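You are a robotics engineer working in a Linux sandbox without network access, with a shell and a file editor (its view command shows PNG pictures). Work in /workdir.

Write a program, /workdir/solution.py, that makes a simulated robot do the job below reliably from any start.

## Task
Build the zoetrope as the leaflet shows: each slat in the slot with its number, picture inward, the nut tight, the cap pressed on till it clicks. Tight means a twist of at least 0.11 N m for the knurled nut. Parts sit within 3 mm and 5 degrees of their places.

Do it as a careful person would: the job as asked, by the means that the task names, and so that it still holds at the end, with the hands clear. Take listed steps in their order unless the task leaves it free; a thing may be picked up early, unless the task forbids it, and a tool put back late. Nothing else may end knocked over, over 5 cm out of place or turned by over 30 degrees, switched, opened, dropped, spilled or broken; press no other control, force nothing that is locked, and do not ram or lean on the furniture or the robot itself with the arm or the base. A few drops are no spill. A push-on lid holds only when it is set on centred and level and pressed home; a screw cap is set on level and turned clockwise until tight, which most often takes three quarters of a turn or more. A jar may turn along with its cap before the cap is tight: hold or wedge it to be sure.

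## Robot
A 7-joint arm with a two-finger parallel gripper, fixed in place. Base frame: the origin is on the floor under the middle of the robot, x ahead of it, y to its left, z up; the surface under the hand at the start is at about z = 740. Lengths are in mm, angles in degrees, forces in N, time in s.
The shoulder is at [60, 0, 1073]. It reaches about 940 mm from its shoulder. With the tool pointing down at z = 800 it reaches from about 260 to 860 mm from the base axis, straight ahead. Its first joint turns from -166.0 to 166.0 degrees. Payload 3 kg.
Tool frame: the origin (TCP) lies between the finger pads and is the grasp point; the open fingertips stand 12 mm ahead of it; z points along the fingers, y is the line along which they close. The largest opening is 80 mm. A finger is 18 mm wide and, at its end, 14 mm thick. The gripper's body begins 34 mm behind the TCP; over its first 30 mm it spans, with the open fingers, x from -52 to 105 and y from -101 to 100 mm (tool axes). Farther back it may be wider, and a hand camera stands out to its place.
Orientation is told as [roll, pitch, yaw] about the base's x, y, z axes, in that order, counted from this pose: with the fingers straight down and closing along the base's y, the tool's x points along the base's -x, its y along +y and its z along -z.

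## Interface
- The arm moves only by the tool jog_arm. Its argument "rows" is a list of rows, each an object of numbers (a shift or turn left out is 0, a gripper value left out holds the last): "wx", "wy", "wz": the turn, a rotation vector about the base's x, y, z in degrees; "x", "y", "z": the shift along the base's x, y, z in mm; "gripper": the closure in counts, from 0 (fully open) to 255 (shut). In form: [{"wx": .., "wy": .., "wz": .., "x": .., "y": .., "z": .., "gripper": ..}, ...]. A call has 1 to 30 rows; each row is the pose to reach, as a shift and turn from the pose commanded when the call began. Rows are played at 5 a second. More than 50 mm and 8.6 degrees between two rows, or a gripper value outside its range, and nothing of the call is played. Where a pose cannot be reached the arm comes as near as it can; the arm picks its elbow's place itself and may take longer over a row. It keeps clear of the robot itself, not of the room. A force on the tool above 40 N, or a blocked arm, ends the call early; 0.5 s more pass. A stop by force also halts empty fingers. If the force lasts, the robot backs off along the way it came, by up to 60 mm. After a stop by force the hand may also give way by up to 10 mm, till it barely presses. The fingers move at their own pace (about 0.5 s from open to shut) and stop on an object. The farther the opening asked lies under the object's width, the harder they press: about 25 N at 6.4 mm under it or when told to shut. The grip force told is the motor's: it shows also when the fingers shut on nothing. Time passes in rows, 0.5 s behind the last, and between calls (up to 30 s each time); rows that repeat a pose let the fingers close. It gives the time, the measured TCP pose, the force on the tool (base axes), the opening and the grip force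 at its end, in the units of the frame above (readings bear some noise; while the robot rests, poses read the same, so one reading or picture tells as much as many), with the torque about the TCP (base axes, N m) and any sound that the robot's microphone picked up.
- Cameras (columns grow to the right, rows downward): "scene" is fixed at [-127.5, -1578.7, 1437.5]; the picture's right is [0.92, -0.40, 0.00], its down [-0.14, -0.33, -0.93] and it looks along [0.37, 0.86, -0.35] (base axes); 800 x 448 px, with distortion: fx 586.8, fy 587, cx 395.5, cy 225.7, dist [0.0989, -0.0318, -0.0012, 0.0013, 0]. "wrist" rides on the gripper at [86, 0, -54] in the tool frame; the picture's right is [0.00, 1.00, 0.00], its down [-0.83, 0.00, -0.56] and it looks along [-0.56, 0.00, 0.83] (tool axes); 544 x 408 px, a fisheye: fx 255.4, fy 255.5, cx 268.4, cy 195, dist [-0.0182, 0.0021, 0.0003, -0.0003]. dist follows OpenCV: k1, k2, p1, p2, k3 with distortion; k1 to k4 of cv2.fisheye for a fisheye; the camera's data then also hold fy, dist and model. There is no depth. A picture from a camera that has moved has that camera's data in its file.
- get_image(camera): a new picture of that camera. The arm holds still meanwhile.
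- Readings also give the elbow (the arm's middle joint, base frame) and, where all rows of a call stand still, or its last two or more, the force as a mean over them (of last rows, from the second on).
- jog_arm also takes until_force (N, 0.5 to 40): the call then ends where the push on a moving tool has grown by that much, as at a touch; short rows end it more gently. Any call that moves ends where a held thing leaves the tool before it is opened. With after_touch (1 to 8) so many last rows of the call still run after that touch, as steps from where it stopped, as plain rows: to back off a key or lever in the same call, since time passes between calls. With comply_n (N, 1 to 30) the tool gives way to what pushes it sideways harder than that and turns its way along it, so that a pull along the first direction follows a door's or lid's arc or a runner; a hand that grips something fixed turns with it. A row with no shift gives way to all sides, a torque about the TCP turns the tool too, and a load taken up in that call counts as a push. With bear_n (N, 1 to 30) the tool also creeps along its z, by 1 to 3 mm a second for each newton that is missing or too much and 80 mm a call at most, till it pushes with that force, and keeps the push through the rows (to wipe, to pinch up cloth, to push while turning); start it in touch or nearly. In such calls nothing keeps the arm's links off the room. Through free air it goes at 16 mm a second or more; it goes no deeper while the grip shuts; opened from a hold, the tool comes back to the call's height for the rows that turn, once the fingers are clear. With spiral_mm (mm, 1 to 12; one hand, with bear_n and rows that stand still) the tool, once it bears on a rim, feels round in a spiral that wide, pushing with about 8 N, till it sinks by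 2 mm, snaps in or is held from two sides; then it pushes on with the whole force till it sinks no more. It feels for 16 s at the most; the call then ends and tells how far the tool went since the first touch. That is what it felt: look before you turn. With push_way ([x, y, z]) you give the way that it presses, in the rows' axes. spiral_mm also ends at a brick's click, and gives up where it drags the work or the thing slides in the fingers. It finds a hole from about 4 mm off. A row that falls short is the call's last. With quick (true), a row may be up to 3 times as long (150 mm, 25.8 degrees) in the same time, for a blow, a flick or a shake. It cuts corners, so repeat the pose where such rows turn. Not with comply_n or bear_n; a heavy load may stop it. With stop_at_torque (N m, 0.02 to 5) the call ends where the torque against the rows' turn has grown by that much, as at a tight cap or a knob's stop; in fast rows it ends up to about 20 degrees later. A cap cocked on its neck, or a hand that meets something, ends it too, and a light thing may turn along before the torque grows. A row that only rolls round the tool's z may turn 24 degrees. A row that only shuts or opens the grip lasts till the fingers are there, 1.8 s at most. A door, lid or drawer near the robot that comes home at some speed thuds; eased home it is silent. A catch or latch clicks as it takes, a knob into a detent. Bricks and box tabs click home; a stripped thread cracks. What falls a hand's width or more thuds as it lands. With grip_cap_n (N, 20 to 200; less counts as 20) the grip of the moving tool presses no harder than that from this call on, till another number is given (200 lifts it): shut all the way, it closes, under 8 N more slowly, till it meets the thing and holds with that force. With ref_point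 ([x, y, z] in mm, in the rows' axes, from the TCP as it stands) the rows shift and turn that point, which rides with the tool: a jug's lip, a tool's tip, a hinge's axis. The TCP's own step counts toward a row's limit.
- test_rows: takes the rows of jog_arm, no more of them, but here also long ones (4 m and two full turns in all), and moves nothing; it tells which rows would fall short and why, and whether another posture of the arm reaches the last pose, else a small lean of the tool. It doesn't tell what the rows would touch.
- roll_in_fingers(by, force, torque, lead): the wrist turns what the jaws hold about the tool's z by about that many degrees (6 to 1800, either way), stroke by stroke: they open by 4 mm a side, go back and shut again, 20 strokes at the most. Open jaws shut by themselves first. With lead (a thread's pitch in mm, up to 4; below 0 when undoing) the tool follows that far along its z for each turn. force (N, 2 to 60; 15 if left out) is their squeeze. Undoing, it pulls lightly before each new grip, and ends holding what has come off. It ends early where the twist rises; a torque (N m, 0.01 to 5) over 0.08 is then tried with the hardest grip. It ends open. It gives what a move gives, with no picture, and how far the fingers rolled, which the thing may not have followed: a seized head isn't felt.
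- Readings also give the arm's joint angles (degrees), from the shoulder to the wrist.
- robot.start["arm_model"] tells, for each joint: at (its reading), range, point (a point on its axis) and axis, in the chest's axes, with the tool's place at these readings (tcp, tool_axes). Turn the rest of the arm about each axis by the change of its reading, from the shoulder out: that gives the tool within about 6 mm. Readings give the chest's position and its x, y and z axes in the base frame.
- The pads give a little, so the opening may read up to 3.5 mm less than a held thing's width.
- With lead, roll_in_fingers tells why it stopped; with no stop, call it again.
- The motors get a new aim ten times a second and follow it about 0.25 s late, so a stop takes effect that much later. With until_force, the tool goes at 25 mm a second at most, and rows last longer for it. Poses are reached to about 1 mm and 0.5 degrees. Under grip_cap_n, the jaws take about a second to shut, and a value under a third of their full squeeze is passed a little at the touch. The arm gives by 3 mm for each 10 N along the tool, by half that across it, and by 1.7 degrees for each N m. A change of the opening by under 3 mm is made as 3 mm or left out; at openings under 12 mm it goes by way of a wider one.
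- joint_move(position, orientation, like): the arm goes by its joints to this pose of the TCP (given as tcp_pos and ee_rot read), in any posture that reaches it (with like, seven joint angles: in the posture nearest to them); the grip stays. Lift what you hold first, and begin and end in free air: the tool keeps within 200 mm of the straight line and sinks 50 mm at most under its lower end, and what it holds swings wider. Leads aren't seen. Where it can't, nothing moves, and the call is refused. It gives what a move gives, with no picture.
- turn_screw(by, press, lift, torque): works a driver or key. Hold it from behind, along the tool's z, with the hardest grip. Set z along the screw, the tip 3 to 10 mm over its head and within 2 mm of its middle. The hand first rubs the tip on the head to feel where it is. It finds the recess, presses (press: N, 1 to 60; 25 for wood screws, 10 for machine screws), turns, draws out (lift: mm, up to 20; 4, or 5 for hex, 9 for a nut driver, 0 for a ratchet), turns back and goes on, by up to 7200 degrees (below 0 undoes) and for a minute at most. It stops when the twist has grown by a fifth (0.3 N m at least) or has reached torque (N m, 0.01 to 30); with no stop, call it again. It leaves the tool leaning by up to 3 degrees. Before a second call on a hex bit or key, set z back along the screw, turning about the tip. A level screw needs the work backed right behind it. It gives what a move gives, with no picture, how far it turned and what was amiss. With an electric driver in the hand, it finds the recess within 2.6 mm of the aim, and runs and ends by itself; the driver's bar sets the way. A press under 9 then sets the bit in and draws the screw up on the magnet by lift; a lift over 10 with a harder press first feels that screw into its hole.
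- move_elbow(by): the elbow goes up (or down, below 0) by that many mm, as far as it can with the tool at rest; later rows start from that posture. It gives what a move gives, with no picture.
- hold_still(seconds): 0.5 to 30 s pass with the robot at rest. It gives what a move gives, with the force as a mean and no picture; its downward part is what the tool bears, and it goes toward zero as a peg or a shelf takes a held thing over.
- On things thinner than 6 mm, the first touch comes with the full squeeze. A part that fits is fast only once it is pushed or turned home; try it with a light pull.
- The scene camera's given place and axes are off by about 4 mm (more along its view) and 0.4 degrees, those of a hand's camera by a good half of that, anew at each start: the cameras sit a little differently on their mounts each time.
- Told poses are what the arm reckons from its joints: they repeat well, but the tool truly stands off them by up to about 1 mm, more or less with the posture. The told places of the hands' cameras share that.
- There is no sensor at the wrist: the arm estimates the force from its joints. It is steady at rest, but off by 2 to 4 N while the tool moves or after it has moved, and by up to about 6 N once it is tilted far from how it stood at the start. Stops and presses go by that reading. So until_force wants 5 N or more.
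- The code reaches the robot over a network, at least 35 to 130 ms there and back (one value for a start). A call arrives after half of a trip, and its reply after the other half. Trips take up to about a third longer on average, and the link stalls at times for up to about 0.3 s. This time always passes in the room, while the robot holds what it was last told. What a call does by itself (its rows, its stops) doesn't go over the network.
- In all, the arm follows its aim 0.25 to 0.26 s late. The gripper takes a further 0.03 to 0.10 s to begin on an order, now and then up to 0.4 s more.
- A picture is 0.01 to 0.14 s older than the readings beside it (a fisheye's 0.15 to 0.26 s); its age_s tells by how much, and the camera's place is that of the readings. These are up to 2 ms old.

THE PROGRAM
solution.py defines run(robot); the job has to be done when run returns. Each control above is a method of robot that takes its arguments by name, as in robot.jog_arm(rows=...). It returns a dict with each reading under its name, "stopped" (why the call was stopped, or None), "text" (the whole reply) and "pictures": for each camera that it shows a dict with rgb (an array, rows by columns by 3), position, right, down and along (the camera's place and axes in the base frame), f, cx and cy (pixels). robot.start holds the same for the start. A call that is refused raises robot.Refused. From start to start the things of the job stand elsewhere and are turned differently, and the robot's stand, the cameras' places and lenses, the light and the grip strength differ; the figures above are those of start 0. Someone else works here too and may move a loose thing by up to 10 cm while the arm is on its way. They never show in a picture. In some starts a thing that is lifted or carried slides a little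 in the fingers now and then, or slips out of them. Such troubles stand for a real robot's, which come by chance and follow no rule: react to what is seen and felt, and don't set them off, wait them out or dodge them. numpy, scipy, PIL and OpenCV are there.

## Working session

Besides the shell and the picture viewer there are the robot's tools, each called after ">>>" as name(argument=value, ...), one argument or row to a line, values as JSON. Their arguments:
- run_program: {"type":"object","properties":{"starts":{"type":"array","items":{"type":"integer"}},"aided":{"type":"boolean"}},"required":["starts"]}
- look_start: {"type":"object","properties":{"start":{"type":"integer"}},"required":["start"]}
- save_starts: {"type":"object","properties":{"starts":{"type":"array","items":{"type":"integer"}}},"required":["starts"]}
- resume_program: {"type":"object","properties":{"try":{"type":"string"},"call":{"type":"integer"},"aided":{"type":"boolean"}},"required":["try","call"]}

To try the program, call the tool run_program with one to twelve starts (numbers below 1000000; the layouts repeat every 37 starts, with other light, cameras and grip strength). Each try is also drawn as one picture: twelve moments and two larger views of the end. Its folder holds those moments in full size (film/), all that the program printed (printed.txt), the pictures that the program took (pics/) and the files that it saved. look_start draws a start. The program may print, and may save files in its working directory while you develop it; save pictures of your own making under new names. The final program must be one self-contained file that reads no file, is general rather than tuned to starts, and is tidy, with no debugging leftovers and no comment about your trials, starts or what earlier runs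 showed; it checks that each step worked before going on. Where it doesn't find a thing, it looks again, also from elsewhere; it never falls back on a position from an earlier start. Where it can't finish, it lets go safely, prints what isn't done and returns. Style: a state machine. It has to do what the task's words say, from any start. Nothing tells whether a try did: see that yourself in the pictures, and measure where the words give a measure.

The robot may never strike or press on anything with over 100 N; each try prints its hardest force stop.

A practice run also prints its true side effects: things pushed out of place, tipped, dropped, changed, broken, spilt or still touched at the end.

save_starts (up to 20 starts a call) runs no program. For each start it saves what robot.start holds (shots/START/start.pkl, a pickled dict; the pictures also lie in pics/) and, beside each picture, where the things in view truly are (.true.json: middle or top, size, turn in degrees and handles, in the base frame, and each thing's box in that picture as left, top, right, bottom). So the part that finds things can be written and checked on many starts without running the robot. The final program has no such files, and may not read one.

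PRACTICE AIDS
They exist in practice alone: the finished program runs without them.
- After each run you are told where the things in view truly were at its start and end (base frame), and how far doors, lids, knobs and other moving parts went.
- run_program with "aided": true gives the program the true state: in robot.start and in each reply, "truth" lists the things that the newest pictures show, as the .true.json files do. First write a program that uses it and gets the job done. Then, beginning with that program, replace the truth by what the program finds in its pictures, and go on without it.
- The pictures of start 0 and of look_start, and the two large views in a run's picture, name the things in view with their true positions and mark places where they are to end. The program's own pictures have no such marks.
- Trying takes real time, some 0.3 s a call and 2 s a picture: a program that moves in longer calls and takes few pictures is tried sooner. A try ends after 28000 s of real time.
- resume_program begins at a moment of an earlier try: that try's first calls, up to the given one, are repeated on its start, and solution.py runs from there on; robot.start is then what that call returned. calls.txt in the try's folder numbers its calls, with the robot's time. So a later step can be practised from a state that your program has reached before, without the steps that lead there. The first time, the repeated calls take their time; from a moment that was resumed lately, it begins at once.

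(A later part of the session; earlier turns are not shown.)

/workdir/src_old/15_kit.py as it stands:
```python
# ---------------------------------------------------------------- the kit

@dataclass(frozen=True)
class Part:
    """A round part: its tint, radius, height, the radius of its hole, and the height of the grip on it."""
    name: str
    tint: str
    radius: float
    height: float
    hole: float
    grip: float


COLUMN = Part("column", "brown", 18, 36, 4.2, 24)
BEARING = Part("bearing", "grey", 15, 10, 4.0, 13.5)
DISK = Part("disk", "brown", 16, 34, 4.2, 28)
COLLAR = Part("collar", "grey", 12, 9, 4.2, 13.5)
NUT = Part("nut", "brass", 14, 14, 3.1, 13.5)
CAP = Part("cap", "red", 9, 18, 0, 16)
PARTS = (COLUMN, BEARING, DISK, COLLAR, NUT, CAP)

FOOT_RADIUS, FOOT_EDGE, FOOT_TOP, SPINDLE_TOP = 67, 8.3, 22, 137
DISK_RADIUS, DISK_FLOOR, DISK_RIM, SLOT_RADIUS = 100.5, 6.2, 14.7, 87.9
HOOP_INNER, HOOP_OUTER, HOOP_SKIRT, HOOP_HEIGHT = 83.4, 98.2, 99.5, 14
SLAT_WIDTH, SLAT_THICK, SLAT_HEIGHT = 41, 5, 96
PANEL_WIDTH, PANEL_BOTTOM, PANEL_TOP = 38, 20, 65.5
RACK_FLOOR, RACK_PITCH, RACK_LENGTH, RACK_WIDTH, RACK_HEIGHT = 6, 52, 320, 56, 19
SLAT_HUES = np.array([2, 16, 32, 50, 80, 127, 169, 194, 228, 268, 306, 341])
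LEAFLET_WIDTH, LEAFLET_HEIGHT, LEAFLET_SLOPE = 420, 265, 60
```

```bash
cd /workdir && ls -la src src_old dev && wc -l src/* src_old/* && cat build.sh
```

```text
dev:
total 284
drwxr-xr-x  2 agent agent  4096 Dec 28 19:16 .
drwxr-xr-x 11 agent agent  4096 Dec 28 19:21 ..
-rw-r--r--  1 agent agent  1498 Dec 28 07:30 base.py
-rw-r--r--  1 agent agent  3712 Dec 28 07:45 cal.py
-rw-r--r--  1 agent agent   481 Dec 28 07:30 e1.py
-rw-r--r--  1 agent agent  1126 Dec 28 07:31 e2.py
-rw-r--r--  1 agent agent  1630 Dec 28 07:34 e3.py
-rw-r--r--  1 agent agent   970 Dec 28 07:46 m1.py
-rw-r--r--  1 agent agent   651 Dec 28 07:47 m2.py
-rw-r--r--  1 agent agent  1185 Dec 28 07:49 m3.py
-rw-r--r--  1 agent agent  1141 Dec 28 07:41 mos.py
-rw-r--r--  1 agent agent  2964 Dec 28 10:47 off.py
-rw-r--r--  1 agent agent  3661 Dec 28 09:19 old_edges.py
-rw-r--r--  1 agent agent   506 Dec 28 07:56 pm.py
-rw-r--r--  1 agent agent  2872 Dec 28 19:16 rec.py
-rw-r--r--  1 agent agent 75809 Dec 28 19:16 sol.py
-rw-r--r--  1 agent agent   923 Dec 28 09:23 t1.py
-rw-r--r--  1 agent agent  1740 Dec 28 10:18 t10.py
-rw-r--r--  1 agent agent  1830 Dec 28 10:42 t11.py
-rw-r--r--  1 agent agent  1214 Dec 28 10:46 t12.py
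-rw-r--r--  1 agent agent  1070 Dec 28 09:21 t2.py
-rw-r--r--  1 agent agent   789 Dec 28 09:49 t3.py
-rw-r--r--  1 agent agent   435 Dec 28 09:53 t4.py
-rw-r--r--  1 agent agent  1314 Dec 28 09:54 t5.py
-rw-r--r--  1 agent agent  1158 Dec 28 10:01 t6.py
-rw-r--r--  1 agent agent   703 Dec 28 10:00 t7.py
-rw-r--r--  1 agent agent   728 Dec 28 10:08 t8.py
-rw-r--r--  1 agent agent   577 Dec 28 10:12 t9.py
-rw-r--r--  1 agent agent   628 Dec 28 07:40 truths.py
-rw-r--r--  1 agent agent  1836 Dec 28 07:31 vu.py
-rw-r--r--  1 agent agent  1620 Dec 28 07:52 x1.py
-rw-r--r--  1 agent agent  1451 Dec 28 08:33 x10.py
-rw-r--r--  1 agent agent   362 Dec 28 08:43 x11.py
-rw-r--r--  1 agent agent  2844 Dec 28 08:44 x12.py
-rw-r--r--  1 agent agent  1964 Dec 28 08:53 x13.py
-rw-r--r--  1 agent agent  4056 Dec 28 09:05 x14.py
-rw-r--r--  1 agent agent  3723 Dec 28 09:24 x15.py
-rw-r--r--  1 agent agent  1726 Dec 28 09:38 x15h.py
-rw-r--r--  1 agent agent  1574 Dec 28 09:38 x16.py
-rw-r--r--  1 agent agent   778 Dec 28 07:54 x2.py
-rw-r--r--  1 agent agent  1710 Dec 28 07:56 x3.py
-rw-r--r--  1 agent agent  2587 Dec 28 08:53 x4.py
-rw-r--r--  1 agent agent  1333 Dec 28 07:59 x4r.py
-rw-r--r--  1 agent agent   564 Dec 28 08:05 x5.py
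-rw-r--r--  1 agent agent   834 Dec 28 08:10 x6.py
-rw-r--r--  1 agent agent   763 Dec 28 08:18 x7.py
-rw-r--r--  1 agent agent  1655 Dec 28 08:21 x8.py
-rw-r--r--  1 agent agent  2421 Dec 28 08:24 x9.py
-rw-r--r--  1 agent agent  1753 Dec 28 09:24 xlib.py
-rw-r--r--  1 agent agent   340 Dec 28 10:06 y1.py
-rw-r--r--  1 agent agent  2051 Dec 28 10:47 y2.py
-rw-r--r--  1 agent agent   984 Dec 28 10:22 y3.py
-rw-r--r--  1 agent agent  2220 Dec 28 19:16 y4.py

src:
total 60
drwxr-xr-x  2 agent agent  4096 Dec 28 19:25 .
drwxr-xr-x 11 agent agent  4096 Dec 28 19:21 ..
-rw-r--r--  1 agent agent  5714 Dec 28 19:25 10_head.py
-rw-r--r--  1 agent agent 12700 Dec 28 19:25 15_kit.py
-rw-r--r--  1 agent agent  3581 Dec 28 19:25 20_view.py
-rw-r--r--  1 agent agent  7334 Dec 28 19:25 30_arm.py
-rw-r--r--  1 agent agent  4234 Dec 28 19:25 40_calib.py
-rw-r--r--  1 agent agent  4917 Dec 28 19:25 50_edges.py

src_old:
total 104
drwxr-xr-x  2 agent agent  4096 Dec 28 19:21 .
drwxr-xr-x 11 agent agent  4096 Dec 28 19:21 ..
-rw-r--r--  1 agent agent  1850 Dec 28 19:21 10_head.py
-rw-r--r--  1 agent agent  1182 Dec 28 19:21 15_kit.py
-rw-r--r--  1 agent agent  3619 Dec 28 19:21 20_view.py
-rw-r--r--  1 agent agent  7419 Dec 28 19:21 30_arm.py
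-rw-r--r--  1 agent agent  4184 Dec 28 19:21 40_calib.py
-rw-r--r--  1 agent agent  8875 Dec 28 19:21 50_edges.py
-rw-r--r--  1 agent agent  7550 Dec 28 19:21 60_survey.py
-rw-r--r--  1 agent agent  4267 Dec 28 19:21 70_bench.py
-rw-r--r--  1 agent agent  7134 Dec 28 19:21 75_pilot.py
-rw-r--r--  1 agent agent  9499 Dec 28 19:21 78_scout.py
-rw-r--r--  1 agent agent 20230 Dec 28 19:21 80_job.py
   186 src/10_head.py
   256 src/15_kit.py
    82 src/20_view.py
   155 src/30_arm.py
    80 src/40_calib.py
    93 src/50_edges.py
    72 src_old/10_head.py
    31 src_old/15_kit.py
    83 src_old/20_view.py
   156 src_old/30_arm.py
    79 src_old/40_calib.py
   174 src_old/50_edges.py
   150 src_old/60_survey.py
    92 src_old/70_bench.py
   142 src_old/75_pilot.py
   177 src_old/78_scout.py
   472 src_old/80_job.py
  2480 total
#!/bin/bash
# usage: build.sh [extra dev file...]  -> solution.py
cd /workdir; cat src/*.py "$@" > solution.py; cat src/*.py > dev/sol.py
```

```bash
cd /workdir && cat src/10_head.py src/15_kit.py
```

```text
"""Builds the zoetrope of the leaflet, guided by the wrist camera and by touch.

Order: column, bearing, disk, collar, nut, cap, slats 1 to 12, hoop.
Lengths are in mm and angles in degrees, in the robot's base frame.
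"""
from collections import Counter
from contextlib import suppress
from copy import copy
from dataclasses import dataclass, replace
from enum import Enum, auto
from functools import cached_property, partial
from itertools import product

import cv2
import numpy as np
from scipy.optimize import least_squares, linear_sum_assignment
from scipy.signal import fftconvolve
from scipy.spatial import cKDTree
from scipy.spatial.transform import Rotation


class Setback(Exception):
    """A step did not work out and may be tried again."""


class Lost(Setback):
    """A thing does not show where it was."""

    def __init__(self, thing):
        super().__init__(f"the {thing.name} is not where it was")
        self.thing = thing


class GiveUp(Exception):
    """The job cannot be finished."""


# ---------------------------------------------------------------- geometry

FRONT, SIDE, UP = np.eye(3)
TOOL_DOWN = np.diag([-1.0, 1.0, -1.0])


def turn(vector):
    return Rotation.from_rotvec(vector, degrees=True).as_matrix()


def turn_between(start, end):
    return Rotation.from_matrix(end @ start.T).as_rotvec(degrees=True)


def angle_between(start, end):
    return float(np.degrees(np.arccos(np.clip(((start * end).sum() - 1) / 2, -1, 1))))


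def heading(angle):
    a = np.radians(angle)
    return np.stack([np.cos(a), np.sin(a), np.zeros_like(a, float)], -1)


def bearing_of(vector):
    return float(np.degrees(np.arctan2(vector[1], vector[0])))


def wrap(angle):
    return (angle + 180) % 360 - 180


def unit(vectors):
    return vectors / (np.linalg.norm(vectors, axis=-1, keepdims=True) + 1e-9)


def at(point, z):
    return np.array([point[0], point[1], z], float)


def apart(a, b):
    return float(np.hypot(a[0] - b[0], a[1] - b[1]))


def ring(radius, z, count=None):
    count = count or int(radius) + 6
    return radius * heading(np.arange(count) * 360 / count) + z * UP


def lattice(xs, ys, zs):
    return np.stack(np.meshgrid(xs, ys, zs), -1).reshape(-1, 3).astype(float)


def tool_axes(yaw, lean=0.0, roll=0.0):
    """The tool pointing down; a positive lean raises its camera side."""
    return Rotation.from_euler("xyz", [roll, lean, yaw], degrees=True).as_matrix() @ TOOL_DOWN


@dataclass(frozen=True, eq=False)
class Pose:
    """A place with three axes, which stand as columns."""
    place: np.ndarray
    axes: np.ndarray

    @property
    def facing(self):
        return bearing_of(self.axes[:, 0])

    @property
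    def tilt(self):
        return float(np.degrees(np.arccos(np.clip(self.axes[2, 2], -1, 1))))

    def world(self, points):
        return self.place + points @ self.axes.T

    def local(self, points):
        return (points - self.place) @ self.axes

    def carry(self, other):
        """A pose that is told in this frame, as seen from outside."""
        return replace(other, place=self.world(other.place), axes=self.axes @ other.axes)

    def relate(self, other):
        """A pose as told in this frame."""
        return replace(other, place=self.local(other.place), axes=self.axes.T @ other.axes)

    def shifted(self, by):
        return replace(self, place=self.place + by)

    def raised(self, by):
        return self.shifted(by * UP)

    def spun(self, by):
        return replace(self, axes=turn(by * UP) @ self.axes)


def upright(place, facing=0.0):
    return Pose(np.array(place, float), turn(facing * UP))


# ---------------------------------------------------------------- the hand

# Boxes in the tool frame, mirrored in y: x from and to, y from and to, z from and to.
HAND = np.array([[-19, 19, 0, 102, -55, -34], [-25, 25, 0, 102, -100, -55], [-31, 31, 0, 104, -158, -100],
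                 [-53, 0, 0, 17, -86, -44], [73, 113, 0, 16, -95, -50], [0, 80, 0, 16, -104, -68]], float)
FINGERS = np.array([[-9, 9, 0, 14.5, -5, 12], [-10, 10, 0, 27, -34, -5]], float)


def box_distance(points, boxes):
    outside = np.maximum(np.maximum(boxes[:, 0::2] - points[:, None], points[:, None] - boxes[:, 1::2]), 0)
    return np.sqrt((outside ** 2).sum(-1).min(initial=1e6))


def box_depth(boxes, axes):
    """How far below the TCP the lowest corner of mirrored boxes lies."""
    x, y, z = -axes[2]
    return ((x * boxes[:, :2]).max(1) + abs(y) * boxes[:, 3] + (z * boxes[:, 4:]).max(1)).max()


def cylinder_distance(points, origin, axis, start, end, radius):
    """The least distance of points from a cylinder that reaches from start to end along an axis."""
    along = (points - origin) @ axis
    off = np.linalg.norm(points - origin - along[:, None] * axis, axis=1)
    return np.hypot(np.maximum(off - radius, 0), along - np.clip(along, start, end)).min(initial=1e3)


@dataclass(frozen=True, eq=False)
class Grip(Pose):
    """A pose of the tool with its opening, the width it will shut on, and how much it is disliked.

    With a true grip a thing can go straight to its place in the zoetrope.
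    """
    opening: float = 80.0
    width: float = 0.0
    cost: float = 0.0
    true: bool = False

    @property
    def fingers(self):
        return FINGERS + np.array([0, 0, 1, 1, 0, 0]) * self.opening / 2

    def backed(self, by):
        """The same grip, drawn upward between the planes of its pads."""
        return self.shifted(by * unit(UP - self.axes[2, 1] * self.axes[:, 1]))

    def over(self, level):
        """The same grip, raised where its fingertips would touch a level."""
        return self.raised(max(0.0, level + 1.2 + box_depth(self.fingers, self.axes) - self.place[2]))


# ---------------------------------------------------------------- the kit
#
# Each thing has its own frame, with z up from the middle of its underside and x to its front. In that frame it tells
#   points:  points on its surface, to keep clear of;
#   outline: points on its edges, their tangents, and which of them show from an eye;
#   skin:    patches of its surface, as points, normals as long as their areas, and indices into its paints;
#   grips:   the ways to take hold of it.

def join(*pieces):
    return tuple(np.concatenate(column) for column in zip(*pieces))


def circle_edge(radius, z, count, shows=True):
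    return ring(radius, z, count), np.cross(UP, ring(1, 0, count)), np.broadcast_to(shows, count)


def line_edge(points, tangent, shows=True):
    return points, np.broadcast_to(tangent, points.shape), np.broadcast_to(shows, len(points))


def wall_view(eye, radius, z, count):
    """How squarely the eye looks at a round wall, at each point of a ring on it."""
    return (unit(eye - ring(radius, z, count)) * ring(1, 0, count)).sum(1)


def patches(points, normals, area, paint=0):
    return points, np.broadcast_to(normals * area / len(points), points.shape), np.full(len(points), paint)


class Thing:
    name = ""
    paints = ()

    @cached_property
    def box(self):
        return np.stack([self.points.min(0), self.points.max(0)], 1).reshape(1, 6)

    def painted(self, paint):
        """The points of it that might be taken for this paint."""
        return self.points if paint in self.paints else self.points[:0]


class Round(Thing):
    """A small turned part, with a hole through it or else with a dome."""

    def __init__(self, name, tint, radius, height, hole, grip, bevel=0.1):
        self.name, self.paints = name, (tint,)
        self.radius, self.height, self.hole, self.grip, self.bevel = radius, height, hole, grip, bevel

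    @cached_property
    def points(self):
        return np.concatenate([ring(r, z) for r in (3, self.radius) for z in (0, self.height)])

    def outline(self, eye):
        if self.hole:
            return join(circle_edge(self.radius - self.bevel, self.height, 40), circle_edge(self.hole, self.height, 20))
        ball = (self.height - self.radius) * UP
        sight = unit(eye - ball)
        side = unit(np.cross(UP, sight))
        angle = np.radians(np.arange(0, 181, 9.0))[:, None]
        dome = np.cos(angle) * side + np.sin(angle) * np.cross(sight, side)
        return join(circle_edge(self.radius, 0, 40, wall_view(eye, self.radius, 0, 40) > 0),
                    line_edge(ball + self.radius * dome, np.cross(sight, dome)))

    @cached_property
    def skin(self):
        r, out = self.radius, ring(1, 0, 14)
        wall = self.height if self.hole else self.height - r
        pieces = [patches(r * out + share * wall * UP, out, 2 * np.pi * r * wall / 3) for share in (0.1, 0.5, 0.9)]
        pieces.append(patches(0.75 * r * out, -UP, np.pi * r * r))
        if self.hole:
            return join(*pieces, patches(0.75 * r * out + wall * UP, UP, np.pi * r * r))
        domes = (np.sqrt(1 - z * z) * out + z * UP for z in (0.17, 0.5, 0.87))
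        return join(*pieces, *(patches(r * dome + wall * UP, dome, 2 * np.pi * r * r / 3) for dome in domes))

    @cached_property
    def grips(self):
        """Straight from above; leaning or off its middle, to reach farther; or slanting, for when it has toppled."""
        width, slip = 2 * self.radius, min(6.5, self.height / 2 - 1)
        grips = []
        for yaw, lean in product(np.arange(0, 360, 7.5), (0, 10, -10, 16, -18, 20, 24, 28, 32, 36, 44, -45, 72)):
            axes, height = tool_axes(yaw, lean), self.grip if -20 < lean < 45 else self.height / 2
            for off in (0, slip, -slip) if -20 < lean < 45 else (0,):
                true = lean == 0 and off == 0
                grips.append(Grip(off * heading(yaw) + height * UP, axes, width + 14, width,
                                  0 if true else 40 + abs(lean) + 2 * abs(off), true))
        return grips


class Disk(Round):
    """The drum's slotted floor with its hub; its x points to slot 1."""
    RADIUS, FLOOR, RIM, SLOTS = 100.5, 6.2, 14.7, 87.9

    @cached_property
    def points(self):
        return np.concatenate([ring(r, z) for r, z in ((self.RADIUS, 0), (self.RADIUS, self.RIM), (91, self.RIM),
                                                       (82, self.RIM), (self.radius, self.height), (20, 12))])

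    def painted(self, paint):
        floor = [] if paint in Slat.paints else [ring(r, self.FLOOR) for r in range(30, 80, 10)]
        return np.concatenate([self.points, *floor])

    def slot(self, number):
        out = -30 * (number - 1)
        return upright(self.SLOTS * heading(out) + self.FLOOR * UP, out + 180)

    def outline(self, eye, filled=()):
        """The dark lines between its sectors, less what the hub and the slats in the filled slots hide."""
        angle, radius = (m.ravel() for m in np.meshgrid(15 + 30 * np.arange(12), np.arange(34, 76, 4.0)))
        out = heading(angle)
        points = radius[:, None] * out + self.FLOOR * UP
        sight = (eye - points) / np.linalg.norm((eye - points)[:, :2], axis=1, keepdims=True)
        to_axis = -(points * sight)[:, :2].sum(1)
        miss = radius ** 2 - to_axis ** 2
        behind_hub = (to_axis > 0) & (miss < self.radius ** 2) & (to_axis * sight[:, 2] < 75)
        wall = points + (to_axis + np.sqrt(self.SLOTS ** 2 - miss))[:, None] * sight
        slot = np.round(-np.degrees(np.arctan2(wall[:, 1], wall[:, 0])) / 30) % 12 + 1
        behind_slat = np.isin(slot, filled) & (wall[:, 2] < self.FLOOR + Slat.HEIGHT + 4)
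        return points, out, ~behind_hub & ~behind_slat


class Foot(Thing):
    name = "foot"
    paints = ("green", "grey")
    RADIUS, EDGE, TOP, SPINDLE = 67, 8.3, 22, 137
    points = np.concatenate([ring(RADIUS, EDGE), ring(45, 15), ring(22, TOP),
                             *(ring(4, z) for z in range(SPINDLE, TOP, -8))])

    def painted(self, paint):
        return super().painted(paint) if paint == "green" else self.points[self.points[:, 2] > self.TOP]

    def outline(self, eye):
        return circle_edge(self.RADIUS, self.EDGE, 120, wall_view(eye, self.RADIUS, self.EDGE, 120) < 0)


class Hoop(Thing):
    name = "hoop"
    paints = ("red",)
    INNER, OUTER, SKIRT, HEIGHT = 83.4, 98.2, 99.5, 14
    points = np.concatenate([ring(INNER, HEIGHT), ring(91, HEIGHT), ring(SKIRT, HEIGHT), ring(SKIRT, 0)])
    skin = join(patches(ring(86, HEIGHT, 24), UP, 4200), patches(ring(96, HEIGHT, 24), UP, 4200),
                patches(ring(99, 6, 24), ring(1, 0, 24), 8700))

    def outline(self, eye):
        wall_shows = wall_view(eye, self.OUTER, self.HEIGHT, 90) > -0.1 * unit(eye)[2]
        far = -wall_view(eye, self.INNER, self.HEIGHT, 90)
        return join(circle_edge(self.OUTER, self.HEIGHT, 90, ~wall_shows), circle_edge(self.SKIRT, 0, 90, wall_shows),
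                    circle_edge(self.INNER, self.HEIGHT, 90, (far < 0.1) | (far > 0.8)))

    @cached_property
    def grips(self):
        width = self.OUTER - self.INNER
        return [Grip((self.INNER + width / 2) * heading(out) + 17 * UP, tool_axes(out + 90 * side, lean), 34, width,
                     2 * abs(lean), True) for out, side, lean in product(range(0, 360, 15), (1, -1), (0, 20))]


class Slat(Thing):
    """A picture slat: black, with a white panel on its front that bears a ball of its own hue."""
    paints = ("black", "panel")
    WIDTH, THICK, HEIGHT, PANEL_BOTTOM, PANEL_TOP = 41, 5, 96, 20, 65.5
    HUES = np.array([2, 16, 32, 50, 80, 127, 169, 194, 228, 268, 306, 341])
    points = lattice([-THICK / 2, THICK / 2], np.linspace(-WIDTH / 2, WIDTH / 2, 7), np.linspace(0, HEIGHT, 11))
    skin = join(patches(lattice(THICK / 2, [-18, -6, 6, 18], [2, 9]), FRONT, 500),
                patches(lattice(THICK / 2, [-16, 0, 16], [17, 28, 40, 52, 62]), FRONT, 2000, paint=1),
                patches(lattice(THICK / 2, [-18, 18], [69, 77, 85, 94]), FRONT, 900),
                patches(lattice(-THICK / 2, [-18, 0, 18], [2, 20, 39, 57, 76, 94]), -FRONT, 3400),
                *(patches(lattice(0, side * WIDTH / 2, [3, 33, 63, 93]), side * SIDE, 480) for side in (1, -1)),
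                patches(lattice(0, [-17, 17], HEIGHT), UP, 200), patches(lattice(0, [-17, 17], 0), -UP, 200))

    def __init__(self, number):
        self.number, self.name, self.hue = number, f"slat {number}", self.HUES[number - 1]

    @classmethod
    def outline(cls, eye):
        """The edges of its black head while it stands."""
        across, down, back = np.arange(-16, 17, 4), cls.HEIGHT - np.arange(3, 28, 4), -np.sign(eye[0]) * cls.THICK / 2
        sides = (line_edge(lattice(back if side * eye[1] > cls.WIDTH / 2 else -back, side * cls.WIDTH / 2, down), UP)
                 for side in (1, -1))
        return join(line_edge(lattice(back, across, cls.HEIGHT), SIDE),
                    line_edge(lattice(cls.THICK / 2, across, cls.PANEL_TOP), SIDE, eye[0] > 30), *sides)

    @cached_property
    def grips(self):
        """By its faces, leaning in its plane; or, for when it has fallen, by its edges from the front or the back."""
        faces = [Grip(np.array([0, off, self.HEIGHT - depth]), tool_axes(90 * side, lean), 22, self.THICK,
                      abs(lean) + abs(off) + (8 - depth) + 30 * (abs(lean) > 22), True)
                 for side, lean, off, depth in product((1, -1), (0, 8, -8, 16, -16, 22, -22, 30, 38, 45, -45, -60, 90),
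                                                       (0, 10, -10), (8, 4))]
        edges = [Grip(height * UP - 6 * tool_axes(yaw, lean)[:, 2], tool_axes(yaw, lean), self.WIDTH + 18, self.WIDTH,
                      60 + abs(height - 68) / 2 + abs(abs(lean) - 50) / 4)
                 for yaw, lean, height in product((0, 180), (-48, -56, -68, -90, 72, 90, -115), (68, 82, 48, 28, 12))]
        return faces + edges

    @cached_property
    def pinches(self):
        """Grips on its very top, which may lean across it, with the opening that just cages it."""
        poses = ((tool_axes(90 * side, 0, roll), np.radians(roll))
                 for side, roll in product((1, -1), (0, 10, -10, 20, -20, 28, -28)))
        return [Grip((self.HEIGHT - 3) * UP - 8 * axes[:, 2], axes, 24, 6.2 * np.cos(roll) + 6 * abs(np.sin(roll)),
                     2 * abs(np.degrees(roll))) for axes, roll in poses]

    @cached_property
    def pushes(self):
        """Poses of the shut fingers that reach under the hoop and hold it upright from the front."""
        corner = np.array([self.THICK / 2 - 0.7, 0, self.HEIGHT - 17])
        return [Grip(corner - tool_axes(yaw, lean) @ [9 * np.sign(lean), 0, 12], tool_axes(yaw, lean), 0, 0, cost)
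                for yaw, lean, cost in ((0, 24, 0), (180, -22, 10))]


class Rack(Thing):
    name = "rack"
    FLOOR, PITCH = 6, 52
    points = lattice(np.linspace(-28, 28, 5), np.linspace(-160, 160, 41), 19)

    @classmethod
    def slot(cls, index):
        return upright([0, (index - 2.5) * cls.PITCH, cls.FLOOR])

    @classmethod
    def outline(cls, eye, filled=range(6)):
        """The heads of the slats in the filled slots."""
        pieces = []
        for slot in map(cls.slot, filled):
            points, tangents, shows = Slat.outline(slot.local(eye))
            pieces.append((slot.world(points), tangents, shows))
        return join(*pieces)


class Leaflet(Thing):
    """The leaflet on its easel; its frame stands in the middle of its lower edge."""
    name = "leaflet"
    WIDTH = 420
    points = np.concatenate([*(lattice(-z / np.sqrt(3), np.linspace(-210, 210, 54), z) for z in range(0, 271, 10)),
                             lattice(np.arange(-195, 0, 15), np.linspace(-210, 210, 28), 3)])

    def painted(self, paint):
        return self.points


COLUMN = Round("column", "brown", 18, 36, 4.1, grip=26, bevel=0.9)
BEARING = Round("bearing", "grey", 15, 10, 3.9, grip=13.5)
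DISK = Disk("disk", "brown", 16, 34, 3.8, grip=28)
COLLAR = Round("collar", "grey", 12, 9, 4.0, grip=13.5)
NUT = Round("nut", "brass", 14, 14, 3.1, grip=13.5, bevel=0.3)
CAP = Round("cap", "red", 9, 18, 0, grip=16)
FOOT, HOOP, LEAFLET, RACKS = Foot(), Hoop(), Leaflet(), (Rack(), Rack())
STACK = (COLUMN, BEARING, DISK, COLLAR, NUT, CAP)
SLATS = tuple(Slat(number) for number in range(1, 13))
ORDER = (*STACK, *SLATS, HOOP)

# Each thing's place in the zoetrope: what carries it, and its pose on that.
HOMES = {**{part: (FOOT, upright(z * UP)) for part, z in zip(STACK, (22, 58, 68, 102, 113, 128))},
         **{slat: (DISK, DISK.slot(slat.number)) for slat in SLATS},
         HOOP: (DISK, upright((Disk.FLOOR + Slat.HEIGHT + 3 - Hoop.HEIGHT) * UP))}
```

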